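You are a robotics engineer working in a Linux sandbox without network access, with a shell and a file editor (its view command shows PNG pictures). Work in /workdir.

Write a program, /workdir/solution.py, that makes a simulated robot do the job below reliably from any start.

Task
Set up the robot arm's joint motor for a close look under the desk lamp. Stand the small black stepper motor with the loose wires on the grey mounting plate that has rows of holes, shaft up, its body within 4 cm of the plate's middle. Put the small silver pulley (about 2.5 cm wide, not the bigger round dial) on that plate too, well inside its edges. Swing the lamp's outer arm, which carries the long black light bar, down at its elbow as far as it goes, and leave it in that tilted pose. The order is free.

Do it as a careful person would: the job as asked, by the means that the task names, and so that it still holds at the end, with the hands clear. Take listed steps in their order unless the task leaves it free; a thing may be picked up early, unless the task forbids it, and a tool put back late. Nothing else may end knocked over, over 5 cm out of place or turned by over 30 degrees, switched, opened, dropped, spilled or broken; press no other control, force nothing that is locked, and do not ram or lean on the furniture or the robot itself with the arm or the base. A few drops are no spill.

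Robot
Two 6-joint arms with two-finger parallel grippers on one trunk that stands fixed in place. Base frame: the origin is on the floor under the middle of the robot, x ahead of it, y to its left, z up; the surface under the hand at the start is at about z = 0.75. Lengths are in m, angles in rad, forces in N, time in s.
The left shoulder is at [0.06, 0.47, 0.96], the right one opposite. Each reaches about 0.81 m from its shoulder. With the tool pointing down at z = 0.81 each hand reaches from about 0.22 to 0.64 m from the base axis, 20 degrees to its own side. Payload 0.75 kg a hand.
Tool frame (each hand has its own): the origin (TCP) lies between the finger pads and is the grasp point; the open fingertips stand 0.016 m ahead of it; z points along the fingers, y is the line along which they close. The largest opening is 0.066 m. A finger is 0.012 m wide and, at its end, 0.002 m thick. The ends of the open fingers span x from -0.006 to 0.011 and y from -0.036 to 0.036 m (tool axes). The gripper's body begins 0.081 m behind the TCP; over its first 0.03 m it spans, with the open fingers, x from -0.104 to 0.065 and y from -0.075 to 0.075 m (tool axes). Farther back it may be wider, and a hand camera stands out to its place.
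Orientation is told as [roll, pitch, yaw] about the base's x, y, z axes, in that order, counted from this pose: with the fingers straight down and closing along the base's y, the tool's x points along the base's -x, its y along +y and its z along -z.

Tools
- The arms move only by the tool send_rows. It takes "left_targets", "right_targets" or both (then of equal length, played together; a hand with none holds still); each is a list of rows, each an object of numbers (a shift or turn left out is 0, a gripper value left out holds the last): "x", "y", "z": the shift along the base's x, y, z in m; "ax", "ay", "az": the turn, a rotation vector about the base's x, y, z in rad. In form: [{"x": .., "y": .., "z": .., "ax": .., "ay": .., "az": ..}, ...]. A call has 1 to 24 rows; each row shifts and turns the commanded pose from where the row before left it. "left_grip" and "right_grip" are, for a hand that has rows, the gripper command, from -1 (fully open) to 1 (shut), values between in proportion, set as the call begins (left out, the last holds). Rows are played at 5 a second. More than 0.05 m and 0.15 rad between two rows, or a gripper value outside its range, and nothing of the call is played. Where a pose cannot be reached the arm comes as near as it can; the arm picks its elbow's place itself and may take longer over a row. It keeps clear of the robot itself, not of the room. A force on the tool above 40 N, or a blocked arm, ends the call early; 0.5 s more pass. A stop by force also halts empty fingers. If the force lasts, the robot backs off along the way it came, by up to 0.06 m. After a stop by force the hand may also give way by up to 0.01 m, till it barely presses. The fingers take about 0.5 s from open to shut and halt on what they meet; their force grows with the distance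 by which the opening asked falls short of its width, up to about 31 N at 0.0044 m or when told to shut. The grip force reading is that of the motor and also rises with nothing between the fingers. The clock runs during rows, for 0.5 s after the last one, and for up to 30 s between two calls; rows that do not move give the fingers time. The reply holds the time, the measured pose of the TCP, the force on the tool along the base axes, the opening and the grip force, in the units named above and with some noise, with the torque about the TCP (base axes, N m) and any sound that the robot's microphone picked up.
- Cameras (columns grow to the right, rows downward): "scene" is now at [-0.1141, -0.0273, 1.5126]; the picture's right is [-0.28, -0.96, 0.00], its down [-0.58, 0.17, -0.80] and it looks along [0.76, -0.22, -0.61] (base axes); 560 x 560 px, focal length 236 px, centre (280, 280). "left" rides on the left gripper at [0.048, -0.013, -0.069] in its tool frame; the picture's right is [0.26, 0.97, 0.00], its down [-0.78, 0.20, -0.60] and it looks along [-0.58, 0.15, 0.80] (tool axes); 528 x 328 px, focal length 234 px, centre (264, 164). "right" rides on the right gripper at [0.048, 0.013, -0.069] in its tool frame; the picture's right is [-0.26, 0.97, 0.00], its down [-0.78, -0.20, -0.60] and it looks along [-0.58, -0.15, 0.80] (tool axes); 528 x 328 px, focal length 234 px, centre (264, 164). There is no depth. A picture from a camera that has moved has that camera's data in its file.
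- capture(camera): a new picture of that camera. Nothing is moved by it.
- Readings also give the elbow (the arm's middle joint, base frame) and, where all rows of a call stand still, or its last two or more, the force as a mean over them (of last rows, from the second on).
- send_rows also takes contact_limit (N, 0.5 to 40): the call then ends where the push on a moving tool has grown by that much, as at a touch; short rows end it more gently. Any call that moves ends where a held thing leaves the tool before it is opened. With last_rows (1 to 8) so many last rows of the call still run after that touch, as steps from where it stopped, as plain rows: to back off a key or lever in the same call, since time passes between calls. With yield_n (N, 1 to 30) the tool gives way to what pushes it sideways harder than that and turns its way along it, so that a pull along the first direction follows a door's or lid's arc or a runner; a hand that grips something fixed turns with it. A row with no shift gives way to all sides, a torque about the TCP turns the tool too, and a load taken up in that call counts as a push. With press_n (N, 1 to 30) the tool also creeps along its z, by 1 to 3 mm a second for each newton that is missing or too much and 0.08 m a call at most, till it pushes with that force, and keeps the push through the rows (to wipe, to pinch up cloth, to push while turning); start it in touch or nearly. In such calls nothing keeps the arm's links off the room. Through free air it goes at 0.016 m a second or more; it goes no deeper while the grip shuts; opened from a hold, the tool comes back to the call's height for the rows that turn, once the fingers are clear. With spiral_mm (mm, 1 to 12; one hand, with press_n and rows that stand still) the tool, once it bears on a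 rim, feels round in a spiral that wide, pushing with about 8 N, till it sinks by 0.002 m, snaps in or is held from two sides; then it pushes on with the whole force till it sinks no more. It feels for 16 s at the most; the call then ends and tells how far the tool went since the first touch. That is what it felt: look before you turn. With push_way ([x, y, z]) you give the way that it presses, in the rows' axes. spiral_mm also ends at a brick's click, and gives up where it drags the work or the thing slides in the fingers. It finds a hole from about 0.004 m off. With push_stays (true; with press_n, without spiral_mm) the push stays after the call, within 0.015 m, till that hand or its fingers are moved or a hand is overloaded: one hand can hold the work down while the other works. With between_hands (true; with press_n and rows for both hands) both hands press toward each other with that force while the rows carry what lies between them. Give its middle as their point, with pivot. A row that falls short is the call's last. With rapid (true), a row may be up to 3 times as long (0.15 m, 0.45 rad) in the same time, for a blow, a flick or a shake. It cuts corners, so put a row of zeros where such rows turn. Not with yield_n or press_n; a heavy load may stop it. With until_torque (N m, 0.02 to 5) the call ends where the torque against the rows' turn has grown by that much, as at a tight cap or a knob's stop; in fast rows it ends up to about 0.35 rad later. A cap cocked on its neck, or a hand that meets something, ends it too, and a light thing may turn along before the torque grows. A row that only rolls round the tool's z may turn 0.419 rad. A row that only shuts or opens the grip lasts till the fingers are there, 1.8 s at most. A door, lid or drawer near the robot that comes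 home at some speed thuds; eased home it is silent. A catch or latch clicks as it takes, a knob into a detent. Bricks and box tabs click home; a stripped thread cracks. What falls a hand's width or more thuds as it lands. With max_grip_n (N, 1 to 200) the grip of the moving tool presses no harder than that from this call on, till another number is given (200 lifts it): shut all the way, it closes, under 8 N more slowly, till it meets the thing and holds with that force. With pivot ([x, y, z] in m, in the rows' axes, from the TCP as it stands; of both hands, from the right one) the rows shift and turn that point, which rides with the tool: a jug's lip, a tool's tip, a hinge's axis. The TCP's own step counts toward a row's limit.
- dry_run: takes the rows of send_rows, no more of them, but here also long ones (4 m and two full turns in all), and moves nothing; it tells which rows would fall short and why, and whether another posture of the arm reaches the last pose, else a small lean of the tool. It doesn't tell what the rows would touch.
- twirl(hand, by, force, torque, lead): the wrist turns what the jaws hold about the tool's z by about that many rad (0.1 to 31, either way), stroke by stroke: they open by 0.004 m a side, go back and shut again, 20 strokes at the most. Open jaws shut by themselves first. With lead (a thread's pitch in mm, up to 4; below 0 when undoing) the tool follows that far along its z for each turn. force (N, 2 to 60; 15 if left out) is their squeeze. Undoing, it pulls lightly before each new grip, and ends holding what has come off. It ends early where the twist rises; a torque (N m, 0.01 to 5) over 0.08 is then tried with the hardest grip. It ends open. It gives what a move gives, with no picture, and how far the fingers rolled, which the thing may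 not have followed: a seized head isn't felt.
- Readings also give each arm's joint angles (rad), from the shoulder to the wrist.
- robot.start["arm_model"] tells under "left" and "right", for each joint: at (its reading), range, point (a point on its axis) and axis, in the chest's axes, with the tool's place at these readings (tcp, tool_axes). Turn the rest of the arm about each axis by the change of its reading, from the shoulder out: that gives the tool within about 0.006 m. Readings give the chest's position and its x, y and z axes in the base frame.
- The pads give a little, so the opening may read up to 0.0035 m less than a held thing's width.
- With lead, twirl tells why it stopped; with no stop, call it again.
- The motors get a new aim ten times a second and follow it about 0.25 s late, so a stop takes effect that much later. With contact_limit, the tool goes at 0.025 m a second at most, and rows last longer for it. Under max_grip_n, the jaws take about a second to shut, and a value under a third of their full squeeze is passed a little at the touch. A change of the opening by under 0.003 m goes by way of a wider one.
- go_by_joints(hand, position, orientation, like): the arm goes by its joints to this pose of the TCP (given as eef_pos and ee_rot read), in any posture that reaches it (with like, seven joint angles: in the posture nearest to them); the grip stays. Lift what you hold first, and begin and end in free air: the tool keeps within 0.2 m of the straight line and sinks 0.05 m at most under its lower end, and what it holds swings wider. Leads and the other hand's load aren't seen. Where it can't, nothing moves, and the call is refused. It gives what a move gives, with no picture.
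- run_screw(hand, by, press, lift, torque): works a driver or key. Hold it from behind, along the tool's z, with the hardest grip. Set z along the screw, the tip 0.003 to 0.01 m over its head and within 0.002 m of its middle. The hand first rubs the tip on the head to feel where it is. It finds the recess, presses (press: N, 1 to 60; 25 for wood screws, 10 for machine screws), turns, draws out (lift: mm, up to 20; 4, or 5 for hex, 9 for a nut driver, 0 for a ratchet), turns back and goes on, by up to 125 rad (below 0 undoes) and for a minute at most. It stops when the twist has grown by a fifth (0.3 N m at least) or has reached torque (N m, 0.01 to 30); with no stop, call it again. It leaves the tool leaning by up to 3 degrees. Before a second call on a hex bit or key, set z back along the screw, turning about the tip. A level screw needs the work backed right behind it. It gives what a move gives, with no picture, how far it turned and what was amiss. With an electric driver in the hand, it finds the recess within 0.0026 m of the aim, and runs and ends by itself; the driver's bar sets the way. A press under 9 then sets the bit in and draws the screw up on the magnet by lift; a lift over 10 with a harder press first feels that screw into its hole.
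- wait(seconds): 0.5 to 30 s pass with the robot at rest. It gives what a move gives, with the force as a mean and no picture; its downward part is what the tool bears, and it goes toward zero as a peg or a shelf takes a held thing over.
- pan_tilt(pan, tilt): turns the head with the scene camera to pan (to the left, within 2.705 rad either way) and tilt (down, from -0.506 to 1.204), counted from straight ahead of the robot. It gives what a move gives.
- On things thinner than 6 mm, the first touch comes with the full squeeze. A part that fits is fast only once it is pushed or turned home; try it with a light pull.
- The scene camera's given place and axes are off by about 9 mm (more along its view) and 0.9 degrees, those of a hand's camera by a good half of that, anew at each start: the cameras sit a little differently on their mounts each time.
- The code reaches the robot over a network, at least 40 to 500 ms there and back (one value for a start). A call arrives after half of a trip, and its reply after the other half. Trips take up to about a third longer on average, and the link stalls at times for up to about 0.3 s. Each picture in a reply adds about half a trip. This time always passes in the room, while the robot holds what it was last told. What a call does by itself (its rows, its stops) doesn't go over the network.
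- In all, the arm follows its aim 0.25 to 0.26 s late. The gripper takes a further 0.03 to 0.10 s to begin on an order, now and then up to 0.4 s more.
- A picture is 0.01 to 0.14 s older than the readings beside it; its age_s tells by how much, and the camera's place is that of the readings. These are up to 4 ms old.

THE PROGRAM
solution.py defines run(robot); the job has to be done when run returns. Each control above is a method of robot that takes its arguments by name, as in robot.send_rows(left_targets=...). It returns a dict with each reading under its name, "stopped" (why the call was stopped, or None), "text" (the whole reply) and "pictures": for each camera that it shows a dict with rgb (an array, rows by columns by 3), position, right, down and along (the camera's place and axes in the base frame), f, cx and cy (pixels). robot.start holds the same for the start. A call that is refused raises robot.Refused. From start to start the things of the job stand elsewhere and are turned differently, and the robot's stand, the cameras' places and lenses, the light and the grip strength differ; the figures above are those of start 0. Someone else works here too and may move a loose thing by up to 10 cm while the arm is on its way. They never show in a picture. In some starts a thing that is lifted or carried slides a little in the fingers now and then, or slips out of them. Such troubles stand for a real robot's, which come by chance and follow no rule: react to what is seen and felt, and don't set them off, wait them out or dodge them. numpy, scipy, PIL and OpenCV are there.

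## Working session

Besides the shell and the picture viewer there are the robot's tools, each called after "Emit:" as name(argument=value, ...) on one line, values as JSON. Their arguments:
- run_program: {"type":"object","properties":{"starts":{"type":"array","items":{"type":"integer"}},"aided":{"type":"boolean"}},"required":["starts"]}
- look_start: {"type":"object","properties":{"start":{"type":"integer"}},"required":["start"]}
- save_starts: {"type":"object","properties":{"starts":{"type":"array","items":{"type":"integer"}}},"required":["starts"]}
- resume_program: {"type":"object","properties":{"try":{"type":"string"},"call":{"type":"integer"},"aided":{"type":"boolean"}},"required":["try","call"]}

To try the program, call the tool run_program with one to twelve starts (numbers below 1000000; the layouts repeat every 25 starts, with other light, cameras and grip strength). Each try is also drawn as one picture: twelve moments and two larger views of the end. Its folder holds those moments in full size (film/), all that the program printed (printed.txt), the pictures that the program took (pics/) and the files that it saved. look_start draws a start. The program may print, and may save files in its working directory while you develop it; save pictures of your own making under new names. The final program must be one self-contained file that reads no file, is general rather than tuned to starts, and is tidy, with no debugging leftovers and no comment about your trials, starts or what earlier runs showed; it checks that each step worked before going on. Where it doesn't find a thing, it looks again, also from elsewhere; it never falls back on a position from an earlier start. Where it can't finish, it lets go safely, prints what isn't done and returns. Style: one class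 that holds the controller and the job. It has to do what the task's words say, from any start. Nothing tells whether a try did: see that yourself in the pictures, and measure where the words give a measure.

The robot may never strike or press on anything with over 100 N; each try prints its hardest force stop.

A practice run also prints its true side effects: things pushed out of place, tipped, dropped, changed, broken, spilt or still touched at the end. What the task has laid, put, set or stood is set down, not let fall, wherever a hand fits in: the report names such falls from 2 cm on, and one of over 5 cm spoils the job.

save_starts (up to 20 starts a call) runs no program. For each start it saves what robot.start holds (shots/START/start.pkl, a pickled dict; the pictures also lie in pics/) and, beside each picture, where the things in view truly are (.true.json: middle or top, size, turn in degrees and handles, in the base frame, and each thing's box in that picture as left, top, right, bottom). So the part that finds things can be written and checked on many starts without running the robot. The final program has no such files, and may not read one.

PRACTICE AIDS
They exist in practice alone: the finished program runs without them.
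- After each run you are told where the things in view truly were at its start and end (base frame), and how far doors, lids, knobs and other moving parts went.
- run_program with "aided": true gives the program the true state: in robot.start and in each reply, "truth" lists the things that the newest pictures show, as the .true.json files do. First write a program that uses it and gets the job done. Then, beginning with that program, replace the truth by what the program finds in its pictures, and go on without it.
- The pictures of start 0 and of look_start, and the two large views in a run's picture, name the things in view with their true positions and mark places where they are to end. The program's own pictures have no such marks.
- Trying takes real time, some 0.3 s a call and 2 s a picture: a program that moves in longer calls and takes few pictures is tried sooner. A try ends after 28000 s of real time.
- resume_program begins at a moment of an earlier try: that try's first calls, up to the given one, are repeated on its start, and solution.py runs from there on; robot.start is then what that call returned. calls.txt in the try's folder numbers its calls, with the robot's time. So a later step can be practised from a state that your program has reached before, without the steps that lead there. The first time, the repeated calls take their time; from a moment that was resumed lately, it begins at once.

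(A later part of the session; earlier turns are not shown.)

```bash
cd /workdir && wc -l dev/main.py dev/tail.py && cat dev/build.sh && sed -n 1,420p dev/main.py
```

```text
  863 dev/main.py
   84 dev/tail.py
  947 total
cd /workdir/dev; if [ "$1" = final ]; then cp main.py ../solution.py; else cat main.py tail.py > ../solution.py; fi; python -m py_compile ../solution.py
"""Stands the stepper motor and the small pulley on the mounting plate and swings the lamp's outer arm down.

The head camera finds the things roughly. The hand cameras, calibrated on their own fingertips, guide each grasp.
A state is [x, y, z, yaw, lean about x, lean about y] of a model. A pose is the TCP's place, the heading of the
fingers and their tilt forward from straight down.
"""
from types import SimpleNamespace

import cv2
import numpy as np


# Geometry

def turn(vector):
    return cv2.Rodrigues(np.asarray(vector, float))[0]


def turn_vector(matrix):
    return cv2.Rodrigues(np.ascontiguousarray(matrix))[0].ravel()


def yaw(angle):
    return turn([0.0, 0.0, angle])


def wrap(angle):
    return (angle + np.pi) % (2 * np.pi) - np.pi


def apart(a, b):
    return np.linalg.norm(a[:2] - b[:2])


def grid(*ranges):
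    return np.stack(np.meshgrid(*ranges, indexing="ij"), -1).reshape(-1, len(ranges))


def circle(radius):
    angles = np.arange(24) * np.pi / 12
    return radius * np.c_[np.cos(angles), np.sin(angles)]


def octagon(half_x, half_y, cut):
    return np.vstack([grid([-1, 1], [-1, 1]) * half for half in ([half_x - cut, half_y], [half_x, half_y - cut])])


def prism(shape, *levels):
    return np.array([(x, y, z) for z in levels for x, y in shape])


def rotation(state):
    return turn([state[4], state[5], 0.0]) @ yaw(state[3])


def place(points, state):
    return points @ rotation(state).T + state[:3]


# The things, as convex parts of which the earlier hide the later. "held" is the height at which a thing is gripped.

UP = np.array([0.0, 0.0, 1.0])
DESK_Z = 0.75
PLATE_HEIGHT = 0.016
PLATE_SIZE = np.array([0.207, 0.303])
PLATE_SHAPE = octagon(*PLATE_SIZE / 2, 0.008)
PLATE = [prism(PLATE_SHAPE, 0.0), prism(PLATE_SHAPE, 0.0, -PLATE_HEIGHT)]
MOTOR_SHAPE = octagon(0.0176, 0.0176, 0.0036)
MOTOR = SimpleNamespace(
    name="motor", width=0.035, height=0.0315, held=0.017, opening=0.066, goal=np.array([-0.003, 0.0, 0.0]),
    yaws=np.arange(9) * np.pi / 18, support=0.5, face=[prism(circle(0.011), 0.0335), prism(MOTOR_SHAPE, 0.0315)],
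    parts=[prism(circle(0.0025), 0.0335, 0.058), prism(circle(0.011), 0.0315, 0.0335), prism(MOTOR_SHAPE, 0.0315),
           prism(MOTOR_SHAPE, 0.0, 0.0315)])
PULLEY = SimpleNamespace(
    name="pulley", width=0.025, height=0.015, held=0.0145, opening=0.052, goal=np.array([-0.022, -0.075, 0.0]),
    yaws=[0.0], support=0.42, face=[prism(circle(0.0125), 0.015)],
    parts=[prism(circle(0.0125), 0.014, 0.015), prism(circle(0.0125), 0.0, 0.001)])
BAR = [prism(grid([-0.019, 0.019], [-0.1965, 0.1965]), -0.0055, 0.0055)]
BAR_TO_ELBOW = np.array([0.218, 0.0, 0.007])

# The robot. A joint rests off its command by an amount between LAG_FORTH and LAG_BACK, by the way it last moved.

PARK = {"left": np.array([0.27, 0.50, 0.98]), "right": np.array([0.27, -0.50, 0.98])}
JOINTS = [0, 1, 3, 4, 5, 6]
LAG_BACK = np.array([4, 36, 26, 5, 0, 5]) * 1e-3
LAG_FORTH = np.array([-4, -3, 7, -5, -13, -5]) * 1e-3
LAG_RATE = np.array([2, 6, 3, 1, 2, 1])
FULL_OPENING = 0.066
PAD = np.array([0.0035, 0.0, 0.006])
FINGER = np.array([(-0.0015, 0.0, 0.016), (0.0085, 0.0, 0.016), (0.0085, 0.001, 0.016),
                   (-0.0163, 0.0, -0.055), (0.0237, 0.0, -0.055), (0.0237, 0.029, -0.055)])
CARRY_HEIGHT = 0.034


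# Kinematics

def pose(at, heading, tilt):
    return SimpleNamespace(at=np.array(at, float), heading=heading, tilt=tilt)


def tool_axes(p):
    return yaw(p.heading) @ turn([0.0, -p.tilt, 0.0]) @ np.diag([-1.0, 1.0, -1.0])


def shifted(p, by):
    return pose(p.at + by, p.heading, p.tilt)


def backed_off(p, distance):
    return shifted(p, tool_axes(p) @ [0.25 * distance, 0.0, -distance])


def between(a, b, share):
    return pose(a.at + share * (b.at - a.at), a.heading + share * (b.heading - a.heading),
                a.tilt + share * (b.tilt - a.tilt))


def holding(p, foot):
    """The pose that brings the point foot, told in the tool's frame, to p."""
    return shifted(p, -tool_axes(p) @ foot)


def gripping(model, p):
    return holding(shifted(p, model.held * UP), PAD)


def fingers(opening):
    return [(FINGER + [0.0, opening / 2, 0.0]) * [1, side, 1] for side in (1, -1)]


def row(step):
    return dict(zip(("x", "y", "z", "ax", "ay", "az"), map(float, step)))


def arm_model(start, hand):
    model, chest = start["arm_model"][hand], np.array(start["chest position"])
    axes = np.array(model["axis"])[JOINTS]
    u, _, vt = np.linalg.svd(np.array(model["tool_axes"]).T)
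    return SimpleNamespace(at=np.array(model["at"])[JOINTS], range=np.array(model["range"])[JOINTS],
                           points=np.array(model["point"])[JOINTS] + chest,
                           axes=axes / np.linalg.norm(axes, axis=1, keepdims=True),
                           tcp=np.array(model["tcp"]) + chest, tool=u @ vt)


def forward(arm, q):
    rot, shift, points, axes = np.eye(3), np.zeros(3), [], []
    for point, axis, angle in zip(arm.points, arm.axes, q - arm.at):
        points.append(rot @ point + shift)
        axes.append(rot @ axis)
        step = turn(axes[-1] * angle)
        rot, shift = step @ rot, step @ (shift - points[-1]) + points[-1]
    tcp, axes = rot @ arm.tcp + shift, np.array(axes)
    return tcp, rot @ arm.tool, np.vstack([np.cross(axes, tcp - np.array(points)).T, axes.T])


def inverse(arm, target, q):
    axes = tool_axes(target)
    for _ in range(25):
        tcp, tool, jacobian = forward(arm, q)
        miss = np.r_[target.at - tcp, turn_vector(axes @ tool.T)]
        if np.abs(miss).max() < 5e-5:
            return q
        step = np.linalg.solve(jacobian.T @ jacobian + 1e-6 * np.eye(6), jacobian.T @ miss)
        q = q + step * min(1.0, 0.3 / np.abs(step).max())
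    return None


def joint_path(arm, q, poses, step, margin=0.0):
    """Joint angles along the poses, or None where they come near a joint's limit or a singular posture."""
    path = []
    for a, b in zip(poses, poses[1:]):
        swing = np.hypot(b.heading - a.heading, b.tilt - a.tilt)
        count = int(max(np.linalg.norm(b.at - a.at) / step, swing / (4 * step))) + 1
        for k in range(1, count + 1):
            before, q = q, inverse(arm, between(a, b, k / count), q)
            if q is None or np.abs(q - before).max() > 0.3 + 12 * step:
                return None
            room = np.minimum(q - arm.range[:, 0], arm.range[:, 1] - q).min()
            if room < margin or q[2] < 0.3 + 3 * margin or abs(q[4]) < 0.05 + 2 * margin:
                return None
            path.append(q)
    return path


# Pictures and the fitting of models to their edges

def view_of(picture):
    lab = cv2.cvtColor(picture["rgb"].astype(np.float32) / 255, cv2.COLOR_RGB2Lab)
    return SimpleNamespace(lab=cv2.GaussianBlur(lab, (0, 0), 0.7), free=np.ones(lab.shape[:2], np.float32),
                           at=np.array(picture["position"], float),
                           axes=np.array([picture["right"], picture["down"], picture["along"]], float).T,
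                           f=picture["f"], centre=np.array([picture["cx"], picture["cy"]]) - 0.5)


def changed(view, **fields):
    return SimpleNamespace(**{**vars(view), **fields})


def seen_from(view, origin, axes):
    return changed(view, at=(view.at - origin) @ axes, axes=axes.T @ view.axes)


def shrunk(view, scale):
    lab, free = (cv2.resize(image, None, fx=scale, fy=scale, interpolation=cv2.INTER_AREA)
                 for image in (view.lab, view.free))
    return changed(view, lab=cv2.GaussianBlur(lab, (0, 0), 0.71 - 0.7 * scale), free=free, f=view.f * scale,
                   centre=(view.centre + 0.5) * scale - 0.5)


def project(view, points):
    local = (points - view.at) @ view.axes
    return view.f * local[..., :2] / np.maximum(local[..., 2:], 1e-3) + view.centre


def sample(image, pixels):
    return np.concatenate([cv2.remap(image, pixels[k:k + 30000].astype(np.float32), None, cv2.INTER_LINEAR)
                           for k in range(0, len(pixels), 30000)])


def hull(view, points):
    """Which of the points outline them all in the picture, and their pixels."""
    pixels = project(view, points)
    order = cv2.convexHull(pixels.astype(np.float32), returnPoints=False).ravel()
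    return order, pixels[order]


def outward(edges):
    return np.stack([edges[..., 1], -edges[..., 0]], -1) / (np.linalg.norm(edges, axis=-1, keepdims=True) + 1e-9)


def outline(view, parts, state, spacing):
    """Points along the visible outlines of the parts, and short tangents at them, in the model's frame."""
    points, tangents, covers = [], [], []
    for part in parts:
        order, pixels = hull(view, place(part, state))
        edges, sides = np.roll(pixels, -1, 0) - pixels, part[np.roll(order, -1)] - part[order]
        ends = np.r_[0.0, np.cumsum(np.linalg.norm(edges, axis=1))]
        count = int(np.clip(ends[-1] / spacing, 8, 400))
        along = np.interp((np.arange(count) + 0.5) / count * ends[-1], ends, np.arange(len(ends)))
        k = np.minimum(along.astype(int), len(order) - 1)
        on_edge = part[order[k]] + sides[k] * (along - k)[:, None]
        shown, keep = project(view, place(on_edge, state)), np.ones(count, bool)
        for corners, normals in covers:
            keep &= ((shown[:, None] - corners) * normals).sum(2).max(1) > 1.0
        covers.append((pixels, outward(edges)))
        points.append(on_edge[keep])
        tangents.append(sides[k][keep])
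    tangents = np.vstack(tangents)
    return np.vstack(points), 1e-3 * tangents / (np.linalg.norm(tangents, axis=1, keepdims=True) + 1e-12)


def strength(step, contrast=10.0):
    return np.maximum(step, 0.0) ** 2 / (step ** 2 + contrast ** 2)


def peaks(places, scores, count, distance):
    scores = scores.copy()
    for _ in range(count):
        best = np.argmax(scores)
        yield best
        scores[np.linalg.norm(places - places[best], axis=1) < distance] = -np.inf


def edge_scores(view, parts, state, shifts, gap, spacing):
    """How much of the outline lies on edges of the picture, for each shift of the model."""
    points, tangents = outline(view, parts, state, spacing)
    pixels = project(view, place(points, state) + shifts[:, None])
    normals = outward(project(view, place(points + tangents, state) + shifts[:, None]) - pixels)
    across, along = (np.linalg.norm(sample(view.lab, pixels + gap * way) - sample(view.lab, pixels - gap * way), axis=2)
                     for way in (normals, outward(normals)))
    free = sample(view.free, pixels) > 0.99
    return (strength(across - along) * free).sum(1) / np.maximum(free.sum(1), 0.75 * len(points))


def fit(view, parts, state, prior, spread, widths):
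    """Pulls the outline onto the nearest edges, within ever fewer pixels. Gives the state and the share on edges."""
    state, spread = np.array(state, float), np.array(spread)
    for width in widths:
        points, tangents = outline(view, parts, state, 3.0)
        pixels = project(view, place(points, state))
        seen = sample(view.free, pixels[None])[0] > 0.99
        if seen.sum() < 12:
            return state, 0.0
        points, pixels = points[seen], pixels[seen]
        normals = outward(project(view, place(points + tangents[seen], state)) - pixels)
        reach = np.ceil(2.5 * width) + 1.5
        across = np.arange(-reach, reach + 0.1, 0.5)
        profile = sample(view.lab, pixels[:, None] + across[:, None] * normals[:, None])
        step = np.linalg.norm(profile[:, 4:] - profile[:, :-4], axis=2)
        a, b, c = step[:, :-2], step[:, 1:-1], step[:, 2:]
        offset = across[3:-3] + np.clip(0.25 * (a - c) / np.minimum(a - 2 * b + c, -1e-6), -0.25, 0.25)
        belief = ((b > a) & (b >= c)) * strength(b, 9.0) * np.exp(-0.5 * (offset / width) ** 2)
        total = belief.sum(1) + 1e-9
        weight = np.sqrt(total / (total + 0.15)) / (2 * width)
        slopes = np.array([((project(view, place(points, state + d)) - pixels) * normals).sum(1) / 1e-5
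                           for d in 1e-5 * np.eye(6)]).T
        misses = np.r_[(prior - state) / spread, (belief * offset).sum(1) / total * weight]
        state += np.linalg.lstsq(np.vstack([np.diag(1 / spread), slopes * weight[:, None]]), misses, rcond=None)[0]
    return state, belief.max(1).mean()


# Finding things with a hand's camera

def find_fingers(view, opening):
    """The state of the fingers in a view that is told in the tool's frame: the error of the camera's mount."""
    near_tips = np.zeros_like(view.free)
    cv2.circle(near_tips, project(view, 0.016 * UP).astype(int).tolist(), 165, 1, -1)
    view, parts, steps = changed(view, free=near_tips), fingers(opening), np.arange(-0.014, 0.0141, 0.002)
    shifts = grid(steps, steps, steps)
    fits = [fit(view, parts, np.r_[shifts[k], 0, 0, 0], np.zeros(6), [0.005] * 3 + [0.006] * 3, (6, 4, 3, 2, 1.5, 1, 1))
            for k in peaks(shifts, edge_scores(view, parts, np.zeros(6), shifts, 4.0, 8.0), 4, 0.005)]
    state, support = max(fits, key=lambda found: found[1])
    return state if support > 0.65 else None


def is_silver_disc(view, state):
    """Tells the pulley's top from a washer, which has a hole, and from the motor's black boss."""
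    middle, ring, around = (sample(view.lab, project(view, place(prism(circle(radius), PULLEY.height), state))[None])[0]
                            for radius in (0.002, 0.009, 0.02))
    plain = np.linalg.norm((middle.mean(0) - ring.mean(0))[1:]) < 10
    return plain and np.median(ring[:, 0]) > max(22.0, 0.4 * np.median(around[:, 0]))


def find(view, model, near, radius, lean=0.05):
    """The state of the upright thing within the radius of a place, or None."""
    distance = np.linalg.norm(view.at - near - model.height * UP)
    coarse = shrunk(view, min(1.0, distance / view.f / 0.0008))
    steps = np.arange(-radius, radius, 2.5 * distance / coarse.f)
    shifts = grid(steps, steps, [0.0])
    shifts = shifts[np.linalg.norm(shifts, axis=1) < radius]
    scores = np.array([edge_scores(coarse, model.face, np.r_[near, angle, 0, 0], shifts, 2.5, 4.0)
                       for angle in model.yaws])
    spread, best, most = [0.03, 0.03, 0.01, 0.3, lean, lean], None, model.support
    for k in peaks(shifts, scores.max(0), 5, 0.006):
        prior = np.r_[near + shifts[k], model.yaws[scores[:, k].argmax()], 0, 0]
        for deeper in (-0.04, 0.06):
            first = prior + np.r_[deeper * (prior[:3] + model.height * UP - view.at), 0, 0, 0]
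            state, support = fit(coarse, model.parts, first, prior, spread, (3, 2.5, 2, 1.5, 1.2, 1, 1))
            if support > most and abs(state[2] - near[2]) < 0.03 and (model is MOTOR or is_silver_disc(view, state)):
                best, most = (state, prior), support
    return None if best is None else fit(view, model.parts, *best, spread, (1.5, 1.2, 1))[0]


def with_wires_ahead(view, state):
    """The motor's state with its yaw toward the side that the wires leave from, or None if that is unclear."""
    along, across = np.arange(0.03, 0.061, 0.002), np.arange(-0.011, 0.0111, 0.001)
    strip = grid(along, across, [0.016]).reshape(len(along), len(across), 3)
    strip[..., 1] += 0.003 + 0.24 * strip[..., 0]
    states, scores = [state + [0, 0, 0, quarter * np.pi / 2, 0, 0] for quarter in range(4)], []
    for turned in states:
        pixels = project(view, place(strip, turned))
        light = np.where(sample(view.free, pixels) > 0.99, sample(view.lab, pixels)[..., 0], np.nan)
        line = 1 - light[:, 5:-5] / np.maximum(np.minimum(light[:, :-10], light[:, 10:]), 10)
        scores.append(np.nan_to_num(line).clip(0, 0.3).mean(0).max())
    return states[np.argmax(scores)] if max(scores) > 0.06 + 1.5 * sorted(scores)[-2] else None


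# Finding things with the head's camera

def from_above(view):
    """The desk as a map of 3 mm cells: their places, their colours and how unlike wood these are."""
    xs, ys = np.arange(0.12, 0.9, 0.003), np.arange(-0.62, 0.62, 0.003)
    places = grid(xs, ys, [DESK_Z + PLATE_HEIGHT]).reshape(len(xs), len(ys), 3)
    lab = sample(view.lab, project(view, places))
    wood = np.median(lab[lab[..., 2] >= np.percentile(lab[..., 2], 55)], axis=0)
    return places, lab / wood[0], np.clip(2.8 - 4 * lab[..., 2] / wood[2], 0, 1)


def find_plate(view):
    places, lab, odd = from_above(view)
    grey = cv2.morphologyEx(((odd > 0.5) & (lab[..., 0] > 0.68)).astype(np.uint8), cv2.MORPH_OPEN, np.ones((9, 9)))
    cv2.drawContours(grey, cv2.findContours(grey, cv2.RETR_EXTERNAL, cv2.CHAIN_APPROX_SIMPLE)[0], -1, 1, -1)
    grey = cv2.morphologyEx(grey, cv2.MORPH_OPEN, cv2.getStructuringElement(cv2.MORPH_ELLIPSE, (25, 25)))
    count, labels = cv2.connectedComponents(grey)
    best, most = None, 0.55
    for label in range(1, count):
        middle, size, angle = cv2.minAreaRect(places[labels == label][:, :2].astype(np.float32))
        if np.abs(np.sort(size) - PLATE_SIZE).max() < 0.04:
            angle = wrap(2 * np.radians(angle + 90 * (size[0] > size[1]))) / 2
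            first = np.r_[middle, DESK_Z + PLATE_HEIGHT, angle, 0, 0]
            state, support = fit(view, PLATE, first, first, [0.05, 0.05, 0.004, 0.1, 0.01, 0.01], (3, 2, 1.5, 1, 0.8))
            if support > most:
                best, most = np.r_[state[:2], first[2], state[3], 0, 0], support
    return best


def inside(plate, places):
    """How far places lie inside the plate's edges; below zero outside."""
    return (PLATE_SIZE / 2 - np.abs((places - plate[:3]) @ yaw(plate[3]))[..., :2]).min(-1)


def surface(plate, at):
    return np.r_[at[:2], DESK_Z + PLATE_HEIGHT * (inside(plate, at[:3]) > 0)]


def ring_mean(image, inner, outer):
    radii = np.linalg.norm(grid(*[np.arange(-17, 18) * 0.003] * 2), axis=1).reshape(35, 35)
    ring = (radii >= inner) & (radii < outer)
    return cv2.filter2D(image, -1, ring / ring.sum())


def spots(view, model, plate):
    """The places of lone patches with the thing's size and shade, on the desk or the plate; the likeliest first."""
    places, lab, odd = from_above(view)
    light = np.clip(130 * lab[..., 0], 0, 255).astype(np.uint8)
    dark = np.clip(6.8 - 8 * (light / np.maximum(cv2.medianBlur(light, 31), 90.0)), 0, 1)
    depth = inside(plate, places)
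    bluer = np.clip(16 * (np.median(lab[depth > 0][:, 2]) - lab[..., 2]) - 0.6, 0, 1)
    odd = np.where(depth > 0.008, np.maximum(bluer, dark), odd * (depth < -0.012))
    dark = dark * odd
    if model is MOTOR:
        scores = 0.6 * ring_mean(odd, 0, 0.018) + 0.4 * ring_mean(dark, 0, 0.022) - 1.5 * ring_mean(odd, 0.035, 0.05)
    else:
        scores = ring_mean(odd - dark, 0, 0.011) - ring_mean(dark, 0, 0.015) - 1.5 * ring_mean(odd, 0.022, 0.035)
    places, scores, found = places.reshape(-1, 3), scores.ravel(), []
    for k in peaks(places, scores, 3, 0.04):
        if scores[k] > 0.3:
            level = surface(plate, places[k])[2] + (0.014 if model is MOTOR else 0.011)
            ray = places[k] - view.at
            found.append(surface(plate, view.at + ray * (level - view.at[2]) / ray[2]))
```

```bash
cd /workdir && sed -n 420,870p dev/main.py
```

```text
            found.append(surface(plate, view.at + ray * (level - view.at[2]) / ray[2]))
    return found


def bar_scores(view, state, shifts, gap):
    """How well the lamp's bar, at each shift, covers something black on a lighter ground. Its ends count most."""
    points, tangents = outline(view, BAR, state, 2.5)
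    pixels = project(view, place(points, state) + shifts[:, None])
    across = gap * outward(project(view, place(points + tangents, state)) - project(view, place(points, state)))
    outer, inner = (sample(view.lab[..., 0].copy(), pixels + way) for way in (across, -across))
    weights = np.where(np.abs(tangents[:, 1]) < 5e-4, 6.0, 1.0)
    return strength(outer - inner) * (inner < 25) @ weights / weights.sum()


def find_bar(view, plate):
    wide, fine = np.arange(-0.25, 0.251, 0.02), np.arange(-0.04, 0.041, 0.005)
    above, shifts = plate + np.r_[0.5 * UP, 0, 0, 0], grid(wide, wide, np.arange(-0.2, 0.2, 0.006))
    likely = peaks(shifts, bar_scores(view, above, shifts, 2.0), 4, 0.06)
    shifts = np.vstack([shifts[k] + grid(fine, fine, fine) for k in likely])
    scores = bar_scores(view, above, shifts, 1.5)
    first = above + np.r_[shifts[scores.argmax()], 0, 0, 0]
    state = fit(view, BAR, first, first, [0.03, 0.03, 0.03, 0.015, 0.015, 0.01], (1.5, 1, 1, 0.8, 0.8))[0]
    return np.r_[state[:4], 0, 0] if scores.max() > 0.6 else None


def swung(bar, angle):
    """The bar's state once the lamp's outer arm has swung down by the angle."""
    axis = yaw(bar[3]) @ [0.0, -angle, 0.0]
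    arm = yaw(bar[3]) @ BAR_TO_ELBOW
    return np.r_[bar[:3] + arm - turn(axis) @ arm, bar[3], axis[:2]]


class Job:
    """Moves the arms, looks, and does the job step by step."""

    def __init__(self, robot):
        self.robot = robot
        self.state = dict(robot.start)
        self.arms = {hand: arm_model(robot.start, hand) for hand in PARK}
        self.lag = {hand: np.array([0, 2, 7, 0, 0, 0]) * 1e-3 for hand in PARK}
        self.mounts = dict.fromkeys(PARK)
        self.scene_shift = np.zeros(3)
        self.plate = self.bar = None
        self.places = {}
        self.done = dict.fromkeys(("pulley", "motor", "lamp"), False)

    # Moving

    def joints(self, hand):
        return np.array(self.state[hand + "_joint angles"])[JOINTS]

    def tool(self, hand):
        roll, pitch, heading = self.state[hand + "_ee_rot"]
        axes = yaw(heading) @ turn([0, pitch, 0]) @ turn([roll, 0, 0]) @ np.diag([-1.0, 1.0, -1.0])
        return np.array(self.state[hand + "_eef_pos"]), axes

    def bearing(self, hand, at):
        x, y = at[:2] - self.arms[hand].points[1][:2]
        return np.arctan2(y, x)

    def hands_for(self, at):
        return sorted(PARK, key=lambda hand: apart(at, self.arms[hand].points[1]) - 0.04 * (hand == "right"))

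    def pose(self, hand):
        at, axes = self.tool(hand)
        radial = self.bearing(hand, at)
        heading = radial + wrap(np.arctan2(-axes[0, 1], axes[1, 1]) - radial)
        ahead, _, up = yaw(-heading) @ axes[:, 2]
        return pose(at, heading, np.arctan2(ahead, -up))

    def send(self, hand, steps, **options):
        rows = []
        for step in steps:
            count = int(max(np.linalg.norm(step[:3]) / 0.049, np.linalg.norm(step[3:]) / 0.149)) + 1
            rows += [row(step / count)] * count
        for first in range(0, len(rows), 24):
            self.state.update(self.robot.send_rows(**{hand + "_targets": rows[first:first + 24]}, **options))
            if self.state["stopped"]:
                return False
        return True

    def move(self, hand, *targets, step=0.03):
        """Goes through the poses, leading each joint by its lag. Tells whether the hand arrived."""
        arm, q = self.arms[hand], self.joints(hand)
        path = joint_path(arm, q, [self.pose(hand), *targets], step)
        if path is None:
            return False
        lag, steps = self.lag[hand], []
        command = forward(arm, q - lag)
        for before, after in zip([q] + path, path):
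            lag = np.clip(lag - LAG_RATE * (after - before), LAG_FORTH, LAG_BACK)
            aim = forward(arm, after - lag)
            steps.append(np.r_[aim[0] - command[0], turn_vector(aim[1] @ command[1].T)])
            command = aim
        played = self.send(hand, steps)
        if len(path) <= 4:
            moved = self.joints(hand) - q
            stuck = np.clip(lag + self.joints(hand) - path[-1], LAG_FORTH, LAG_BACK)
            lag = np.where(moved > 0.004, LAG_FORTH, np.where(moved < -0.004, LAG_BACK, stuck))
        self.lag[hand] = lag
        return played and np.linalg.norm(self.tool(hand)[0] - targets[-1].at) < 0.03

    def feel(self, hand, way, reach, overrun):
        """Steps along way(place) till the hand stays behind its command by the overrun, then eases off again."""
        behind, progress = np.zeros(3), []
        for _ in range(int(reach / 0.003)):
            before = self.tool(hand)[0]
            direction = way(before)
            if not self.send(hand, [np.r_[0.003 * direction, 0, 0, 0], np.zeros(6)]):
                return False
            moved = self.tool(hand)[0] - before
            behind += 0.003 * direction - moved
            progress.append(moved @ direction)
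            recent = progress[-int(overrun / 0.002):]
            if 0.003 * len(recent) - sum(recent) > overrun:
                self.send(hand, [np.r_[-behind, 0, 0, 0]])
                return True
        return False

    def grip(self, hand, opening):
        self.send(hand, [np.zeros(6)] * 3, **{hand + "_grip": 1 - 2 * opening / FULL_OPENING})

    def holds(self, hand, model):
        return abs(self.state[hand + "_opening"] - model.width) < 0.005

    def withdraw(self, hand, distance):
        here = self.pose(hand)
        return self.move(hand, backed_off(here, distance), step=0.015) or \
            self.move(hand, shifted(self.pose(hand), distance * UP), step=0.015)

    def park(self, hand):
        for _ in range(3):
            here = self.pose(hand)
            if np.linalg.norm(here.at - PARK[hand]) < 0.04:
                return
            raised = shifted(here, UP * max(0.0, 0.87 - here.at[2]))
            self.move(hand, raised, pose(PARK[hand], 0.0, 0.0), step=0.035) or self.withdraw(hand, 0.04)
        raise RuntimeError(f"the {hand} hand can't get back")

    def reaches(self, hand, *poses):
        """Whether the hand can go through the poses. The other hand is parked for it."""
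        poses = [self.pose(hand), *poses]
        if joint_path(self.arms[hand], self.joints(hand), poses, 0.05, 0.06) is None:
            return False
        self.park("left" if hand == "right" else "right")
        poses[1:] = [between(a, b, share) for a, b in zip(poses, poses[1:]) for share in (0.5, 1.0)]
        rows = [row(np.r_[b.at - a.at, turn_vector(tool_axes(b) @ tool_axes(a).T)]) for a, b in zip(poses, poses[1:])]
        return "fall short" not in self.robot.dry_run(**{hand + "_targets": rows})["text"]

    # Looking

    def look(self, hand, picture=None):
        """A view from the hand's camera, corrected by where it sees the fingers, which are masked out."""
        (origin, axes), opening = self.tool(hand), self.state[hand + "_opening"]
        view = seen_from(view_of(picture or self.robot.capture(camera=hand)["pictures"][hand]), origin, axes)
        if self.mounts[hand] is None and opening > 0.045:
            self.mounts[hand] = find_fingers(view, opening)
        if self.mounts[hand] is not None:
            view = seen_from(view, self.mounts[hand][:3], rotation(self.mounts[hand]))
        for finger in fingers(opening):
            cv2.fillConvexPoly(view.free, hull(view, finger)[1].astype(np.int32), 0)
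        view.free = cv2.erode(view.free, np.ones((9, 9)), borderValue=0)
        return seen_from(view, -origin @ axes, axes.T)

    def surveys(self):
        """Views from the head with the hands out of the way: ahead first and, if more are wanted, from other pans."""
        for hand in PARK:
            self.park(hand)
        pan, tilt = self.robot.start["head pan, tilt"]
        for aside in (0.0, 0.35, -0.35):
            if abs(self.state["head pan, tilt"][0] - pan - aside) > 0.1:
                self.state.update(self.robot.pan_tilt(pan=pan + aside, tilt=tilt))
            view = view_of(self.robot.capture(camera="scene")["pictures"]["scene"])
            yield changed(view, at=view.at + self.scene_shift)

    def find_fixtures(self):
        for view in self.surveys():
            if self.plate is None:
                self.plate = find_plate(view)
            if self.plate is not None:
                for model in (PULLEY, MOTOR):
                    for at in spots(view, model, self.plate)[:1]:
                        self.places[model.name] = at
                self.bar = find_bar(view, self.plate)
            if self.bar is not None:
                return
        if self.plate is None:
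            raise RuntimeError("the plate wasn't found")

    def inspect(self, model, near, tries):
        """Looks for the thing round a place with a hand's camera, from up to so many sides."""
        for aside, distance in ((0.0, 0.13), (0.7, 0.16), (-0.7, 0.16))[:tries]:
            poses = ((hand, backed_off(pose(near + 0.02 * UP, self.bearing(hand, near) + aside, tilt), distance))
                     for hand in self.hands_for(near) for tilt in (0.0, 0.15, 0.3, 0.45, 0.6))
            hand, p = next(((hand, p) for hand, p in poses if self.reaches(hand, p)), (None, None))
            if hand and self.move(hand, p, step=0.035):
                view = self.look(hand)
                thing = find(view, model, near, 0.13)
                if thing is not None and model is MOTOR:
                    thing = with_wires_ahead(view, thing)
                if thing is not None:
                    self.places[model.name] = surface(self.plate, thing)
                    return thing
        return None

    def locate(self, model):
        """The thing's state: it is sought where it was last seen, then wherever the head sees something like it."""
        last = self.places.pop(model.name, None)
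        thing = None if last is None else self.inspect(model, last, 1)
        for view in self.surveys() if thing is None else ():
            for near in spots(view, model, self.plate) + ([] if last is None else [last]):
                thing = self.inspect(model, near, 3)
                if thing is not None:
                    return thing
            for hand in PARK:
                self.park(hand)
        return thing

    def track(self, hand, model, thing, lean=0.05):
        """The thing's state in a new picture, or None if it is no longer about where it was."""
        now = find(self.look(hand), model, thing[:3], 0.025, lean)
        if now is not None:
            now[3] = thing[3] + (wrap(4 * (now[3] - thing[3])) / 4 if model is MOTOR else 0.0)
        return now

    def in_place(self, model, at):
        if model is MOTOR:
            return apart(at, self.plate) < 0.025
        return inside(self.plate, at[:3]) > 0.04 and (self.done["motor"] or apart(at, self.plate) > 0.055)

    def confirm(self, model, within):
        """Whether the head sees the thing where the hand left it. What they differ by corrects the head's camera."""
        at = self.places[model.name]
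        for spot in spots(next(self.surveys()), model, self.plate):
            if apart(spot, at) < within:
                shift = np.r_[at[:2] - spot[:2], 0.0]
                self.scene_shift += shift
                self.plate[:3] += shift
                return True
        return False

    # Picking and placing

    def other_place(self, model):
        return self.places.get("pulley" if model is MOTOR else "motor")

    def options(self, model, thing):
        """Ways to move the thing, the best first: onto the plate, else to where the right hand can take it on."""
        at, goal = thing[:3], place(model.goal, self.plate)
        other, front = self.other_place(model), min(0.41, self.plate[0] - 0.19)
        relays = [np.array([front, y, DESK_Z]) for y in ((0.04, -0.08, 0.12) if model is MOTOR else (-0.2, -0.3, -0.08))]
        relays = [relay for relay in relays if other is None or apart(relay, other) > 0.12]
        radial, onward = self.bearing("right", at), self.bearing("right", goal)
        asides = sorted(np.arange(-6, 7) * 0.4, key=abs)
        if model is PULLEY:
            for aside in asides[:7]:
                for tilt in (0.3, 0.2, 0.4, 0.1):
                    yield "right", pose(at, radial + aside, tilt), pose(goal, onward, tilt)
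        elif abs(wrap(thing[3] - radial)) < 0.9:
            for tilt in (0.45, 0.5, 0.55, 0.6):
                yield "right", pose(at, radial + wrap(thing[3] - radial), tilt), pose(goal, onward + 0.05, tilt)
        for relay in relays:
            for tilt in (0.0, 0.15, 0.3, 0.45, 0.6):
                for hand in self.hands_for(at):
                    start, end = self.bearing(hand, at), self.bearing(hand, relay)
                    if model is PULLEY:
                        turns = [(aside, 0.0) for aside in asides]
                    else:
                        turns = [(wrap(thing[3] + flip - start), wrap(self.bearing("right", relay) + flip - end))
                                 for flip in (0.0, np.pi)]
                        turns.sort(key=lambda t: max(abs(t[0]), abs(t[1])) + 0.3 * abs(t[1] - t[0]))
                    for a, b in turns:
                        yield hand, pose(at, start + a, tilt), pose(relay, end + b, tilt)

    def fingers_clear(self, model, p):
        """Whether the open fingers round the thing at p keep off the plate's rim and off the other thing."""
        tips = p.at + grid([-0.008, 0.008], [-model.opening / 2, model.opening / 2], [0.0]) @ yaw(p.heading).T
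        other = self.other_place(model)
        if inside(self.plate, p.at) < 0 and inside(self.plate, tips).max() > -0.008:
            return False
        return other is None or min(apart(tip, other) for tip in tips) > 0.028

    def route(self, model, pick, drop):
        """Poses of the thing's foot on a low way, in short legs, round the other thing if that stands in the way."""
        height = pick.at[2] - surface(self.plate, pick.at)[2] + DESK_Z + CARRY_HEIGHT
        corners = [shifted(p, (height - p.at[2]) * UP) for p in (pick, drop)]
        other, line = self.other_place(model), corners[1].at - corners[0].at
        if other is not None:
            share = (other - corners[0].at) @ line / (line @ line + 1e-9)
            nearest = between(*corners, share)
            gap = apart(nearest.at, other)
            if 0.1 < share < 0.9 and gap < 0.06:
                corners.insert(1, shifted(nearest, (nearest.at - other) * [1, 1, 0] * (0.08 / (gap + 1e-6) - 1)))
        route = corners[:1]
        for a, b in zip(corners, corners[1:]):
            count = int(apart(a.at, b.at) / 0.12) + 1
            route += [between(a, b, k / count) for k in range(1, count + 1)]
        return route

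    def plan(self, model, thing):
        for careful in (True, False):
            for hand, pick, drop in self.options(model, thing):
                if careful and not self.fingers_clear(model, pick):
                    continue
                take, leave = gripping(model, pick), gripping(model, drop)
                way = [gripping(model, p) for p in self.route(model, pick, drop)]
                if self.reaches(hand, backed_off(take, 0.08), shifted(take, [-0.006, 0.0, -0.008]), *way,
                                shifted(leave, -0.01 * UP), backed_off(leave, 0.08)):
                    return hand, pick, drop
        raise RuntimeError(f"no hand reaches the {model.name}")

    def approach(self, hand, model, thing, pick):
        """Brings the open fingers round the thing by sight. Gives its state there, or None if it has been moved."""
        twist = pick.heading - thing[3]
        self.grip(hand, model.opening)
        for distance in (0.08, 0.035, 0.01, 0.0, 0.0, 0.0, 0.0):
            take = gripping(model, pose(thing[:3], thing[3] + twist, pick.tilt))
            if not self.move(hand, backed_off(take, distance), step=0.03 if distance > 0.05 else 0.012):
                return None
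            now = self.track(hand, model, thing)
            if now is None or abs(now[3] - thing[3]) > 0.25 or (distance < 0.05 and apart(now, thing) > 0.015):
                return None
            thing = now
            origin, axes = self.tool(hand)
            miss = np.abs((thing[:3] + model.held * UP - origin) @ axes - PAD)
            if distance == 0.0 and (miss < [0.003, 0.005, 0.003]).all():
                break
        return thing if (miss < 0.008).all() else None

    def carry(self, hand, model, thing, route):
        """Carries the thing, looking after each leg how it sits. Gives its foot in the tool's frame, None if lost."""
        origin, axes = self.tool(hand)
        foot, twist = (thing[:3] - origin) @ axes, thing[3] - self.pose(hand).heading
        for p in route:
            for _ in range(3):
                if not self.move(hand, holding(p, foot), step=0.015) or not self.holds(hand, model):
                    return None
                origin, axes = self.tool(hand)
                now = self.track(hand, model, np.r_[origin + axes @ foot, p.heading + twist, 0, 0], 0.15)
                if now is not None:
                    foot = (now[:3] - origin) @ axes
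                if (origin + axes @ foot)[2] > p.at[2] - 0.005:
                    break
        return foot

    def let_go(self, hand, opening):
        """Lowers whatever the fingers hold till it bears, opens them and backs off."""
        if 0.002 < self.state[hand + "_opening"] < 0.045:
            self.feel(hand, lambda at: -UP, 0.08, 0.0065)
        self.grip(hand, opening)
        self.withdraw(hand, 0.08)

    def transfer(self, model, thing):
        hand, pick, drop = self.plan(model, thing)
        thing = self.approach(hand, model, thing, pick)
        if thing is None:
            self.withdraw(hand, 0.07)
            return
        self.grip(hand, 0.0)
        if self.holds(hand, model):
            pick = pose(thing[:3], self.pose(hand).heading, pick.tilt)
            foot = self.carry(hand, model, thing, self.route(model, pick, drop))
            if foot is not None:
                sag = thing[2] - surface(self.plate, thing)[2]
                self.move(hand, holding(shifted(drop, (sag + 0.009) * UP), foot), step=0.006)
        self.places[model.name] = surface(self.plate, self.tool(hand)[0])
        self.let_go(hand, model.opening)

    def bring(self, model):
        for _ in range(9):
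            thing = self.locate(model)
            if thing is None:
                return False
            if self.in_place(model, thing):
                self.confirm(model, 0.05)
                if self.in_place(model, thing):
                    return True
            self.transfer(model, thing)
        return False

    # The lamp

    def pushing(self, angle):
        """The pose with the open fingers lying on the lamp's bar, beside its arm."""
        beside = yaw(self.bar[3]) @ [0.012, 0.075, 0.018]
        return pose(swung(self.bar, angle)[:3] + beside, self.bar[3], 1.25 + 0.37 * max(angle, 0.0))

    def downward(self, at):
        """The way in which the bar goes on from where the fingers are."""
        arc = np.array([self.pushing(angle).at for angle in np.arange(0.0, 1.3, 0.01)])
        k = min(np.linalg.norm(arc - at, axis=1).argmin(), len(arc) - 2)
        return (arc[k + 1] - arc[k]) / np.linalg.norm(arc[k + 1] - arc[k])

    def swing_lamp(self):
        """Pushes the bar round the elbow till it stops, then looks whether it has stayed down."""
        hand, level = "right", self.pushing(0.0)
        self.park("left")
        self.grip(hand, FULL_OPENING)
        before = pose(level.at + [-0.14, 0.0, -0.03], level.heading, 1.0)
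        arrived = self.move(hand, pose(level.at + [-0.21, -0.05, -0.12], 0.3, 0.5), before,
                            shifted(before, [0.02, 0.0, 0.08]), shifted(level, [-0.05, 0.0, 0.05]),
                            shifted(level, 0.045 * UP))
        arrived = arrived and self.move(hand, *map(self.pushing, np.radians(np.arange(-4, 35, 2))), step=0.01)
        stopped = arrived and self.feel(hand, self.downward, 0.13, 0.016)
        here = self.pose(hand)
        self.move(hand, shifted(here, [-0.025, 0.0, 0.025]), shifted(here, [-0.1, 0.0, 0.03]), step=0.015)
        self.move(hand, pose(here.at + [-0.14, 0.0, -0.01], here.heading, 1.0))
        view, angles = self.look(hand), np.radians(np.arange(0, 65))
        scores = [bar_scores(view, swung(self.bar, angle), np.zeros((1, 3)), 5.0)[0] for angle in angles]
        seen = swung(self.bar, angles[np.argmax(scores)])
        self.move(hand, pose(PARK[hand] + 0.08 * UP, 0.0, 0.3))
        self.park(hand)
        return stopped and seen[2] < min(here.at[2] + 0.01, self.bar[2] - 0.08)

    # The job

    def work(self):
        for hand in PARK:
            self.look(hand, self.robot.start["pictures"][hand])
        self.find_fixtures()
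        for _ in range(3):
            for model in (PULLEY, MOTOR):
                self.done[model.name] = self.done[model.name] or self.bring(model)
            if self.bar is not None and not self.done["lamp"]:
                self.done["lamp"] = self.swing_lamp()
            for model in (PULLEY, MOTOR):
                self.done[model.name] = self.done[model.name] and self.confirm(model, 0.025)
            if all(self.done.values()):
                return

    def run(self):
        try:
            self.work()
        except (RuntimeError, self.robot.Refused) as trouble:
            print("Stopped:", trouble)
            for hand in PARK:
                if self.state[hand + "_opening"] < 0.045:
                    self.let_go(hand, FULL_OPENING)
        left = [name for name, done in self.done.items() if not done]
        print("Not done: " + ", ".join(left) if left else "Done.")


def run(robot):
    Job(robot).run()
```

```bash
cd /workdir && cat dev/tail.py && sh dev/build.sh && ls runs
```

```text
# ---- development logging
import pickle as _pk, time as _time, traceback as _tb
_F = open("dbg.txt", "w"); _LOG = []; _J = [None]
def _say(*a):
    print(f"{_J[0].state['t']:6.1f}", *a, file=_F, flush=True)
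def _r(v, k=1000): return None if v is None else np.round(np.asarray(v, float) * k).astype(int).tolist()
def _truth(name):
    T = _J[0].T
    if name == "motor" and "stepper motor" in T:
        m = T["stepper motor"]; at = np.array(m["centre"]) + yaw(np.radians(m["yaw"] - 1)) @ [-0.053, -0.014, 0]
        return _r(np.r_[at[:2], m["foot_top_z"][0]]), m["yaw"], m["tilt"]
    if name == "pulley" and "large pulley" in T:
        m = T["large pulley"]; return _r(np.r_[m["centre"][:2], m["foot_top_z"][0]]), m["tilt"]
_view_of = view_of
def view_of(p):
    v = _view_of(p); v.rgb = p["rgb"]; return v
_find, _fit, _sup = find, fit, []
def fit(*a):
    r = _fit(*a); _sup.append(r[1]); return r
def find(view, model, near, radius, *a):
    _sup.clear(); r = _find(view, model, near, radius, *a)
    _say("  find", model.name, "near", _r(near), "->", _r(r), "sup", round(max(_sup[:10]), 2), "true", _truth(model.name))
    _LOG.append(dict(t=_J[0].state["t"], kind=model.name, view={k: v for k, v in vars(view).items() if k != "lab"}, near=near, radius=radius, state=r, true=_truth(model.name)))
    return r
_spots = spots
def spots(view, model, plate):
    r = _spots(view, model, plate); _say("  spots", model.name, [_r(p) for p in r], "plate", _r(plate[:4]))
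    _LOG.append(dict(t=_J[0].state["t"], kind="scene", view={k: v for k, v in vars(view).items() if k != "lab"}, plate=plate.copy(), spots=r))
    return r
_swung = swung
class _Rob:
    def __init__(s, r): s.r = r
    def __getattr__(s, k):
        f = getattr(s.r, k)
        if k not in ("capture", "send_rows", "dry_run"): return f
        def g(**kw):
            rep = f(**kw)
            for t in rep.get("truth") or []: _J[0].T[t["name"]] = t
            if k == "send_rows" and rep["stopped"]: _say("STOPPED", rep["stopped"])
            if k == "send_rows" and "reach" in rep["text"]: _say("SHORT", [l for l in rep["text"].split("\n") if "reach" in l])
            if k == "dry_run" and "short" in rep["text"]: _say("  dry", rep["text"][:160].replace("\n", " "))
            return rep
        return g
def _wrapm(name, fmt):
    f = getattr(Job, name)
    def g(self, *a, **k):
        r = f(self, *a, **k); _say(name, fmt(self, a, r)); return r
    setattr(Job, name, g)
def _p(p): return f"{_r(p.at)} h{p.heading:.2f} t{p.tilt:.2f}"
_wrapm("move", lambda s, a, r: f"{a[0][0]} {_p(a[-1])} e{_r(s.tool(a[0])[0] - a[-1].at)} F{s.state[a[0] + '_force']} o{s.state[a[0] + '_opening']} {'' if r else 'FAILED'}")
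_wrapm("grip", lambda s, a, r: f"{a} {s.state[a[0] + '_opening']}")
_wrapm("plan", lambda s, a, r: f"{a[0].name} {r[0]} {_p(r[1])} -> {_p(r[2])}")
_wrapm("approach", lambda s, a, r: "LOST" if r is None else f"miss {_r((r[:3] + a[1].held * UP - s.tool(a[0])[0]) @ s.tool(a[0])[1] - PAD)}")
_wrapm("carry", lambda s, a, r: "DROPPED" if r is None else f"foot {_r(r)}")
_wrapm("confirm", lambda s, a, r: f"{a[0].name} {r} plate {_r(s.plate[:4])} true {s.T.get('mounting plate', {}).get('top')}")
_wrapm("find_fixtures", lambda s, a, r: f"bar {_r(s.bar)} mounts {[_r(m) for m in s.mounts.values()]} {s.T.get('lamp head', {}).get('handles')}")
_wrapm("swing_lamp", lambda s, a, r: f"{r} {s.T.get('lamp head', {}).get('now')}")
_wrapm("bring", lambda s, a, r: f"{a[0].name} {r}")
_feel = Job.feel
def _feel2(self, hand, way, *a):
    tr = []
    def w(at): tr.append((at, self.state[hand + "_force"][2])); return way(at)
    r = _feel(self, hand, w, *a)
    _say("feel", r, _r(tr[0][0]), [round(float(1000 * (b[0] - a[0]) @ way(a[0])), 1) for a, b in zip(tr, tr[1:])], "Fz", tr[-1][1], "->", _r(self.tool(hand)[0])); return r
Job.feel = _feel2
_bs = bar_scores; _bsl = []
def bar_scores(view, state, shifts, gap):
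    r = _bs(view, state, shifts, gap)
    if len(shifts) == 1:
        _bsl.append(r[0])
        if len(_bsl) == 65:
            _say("  bar seen at", np.argmax(_bsl), round(max(_bsl), 2)); _LOG.append(dict(t=_J[0].state["t"], kind="bar", view={k: v for k, v in vars(view).items() if k != "lab"}, state=swung(_J[0].bar, np.radians(np.argmax(_bsl))), bar=_J[0].bar)); _bsl.clear()
    return r
def run(robot):
    job = _J[0] = Job(_Rob(robot)); job.T = {t["name"]: t for t in robot.start.get("truth") or []}
    try:
        job.run()
    except Exception:
        _say(_tb.format_exc()); raise
    finally:
        for e in _LOG: e["view"]["free"] = e["view"]["free"].astype(np.uint8)
        _pk.dump(_LOG, open("log.pkl", "wb"))
002_start1
004_start0
005_start0
006_start0
007_start0
008_start1
008_start15
008_start17
008_start2
008_start3
008_start6
009_start6
```

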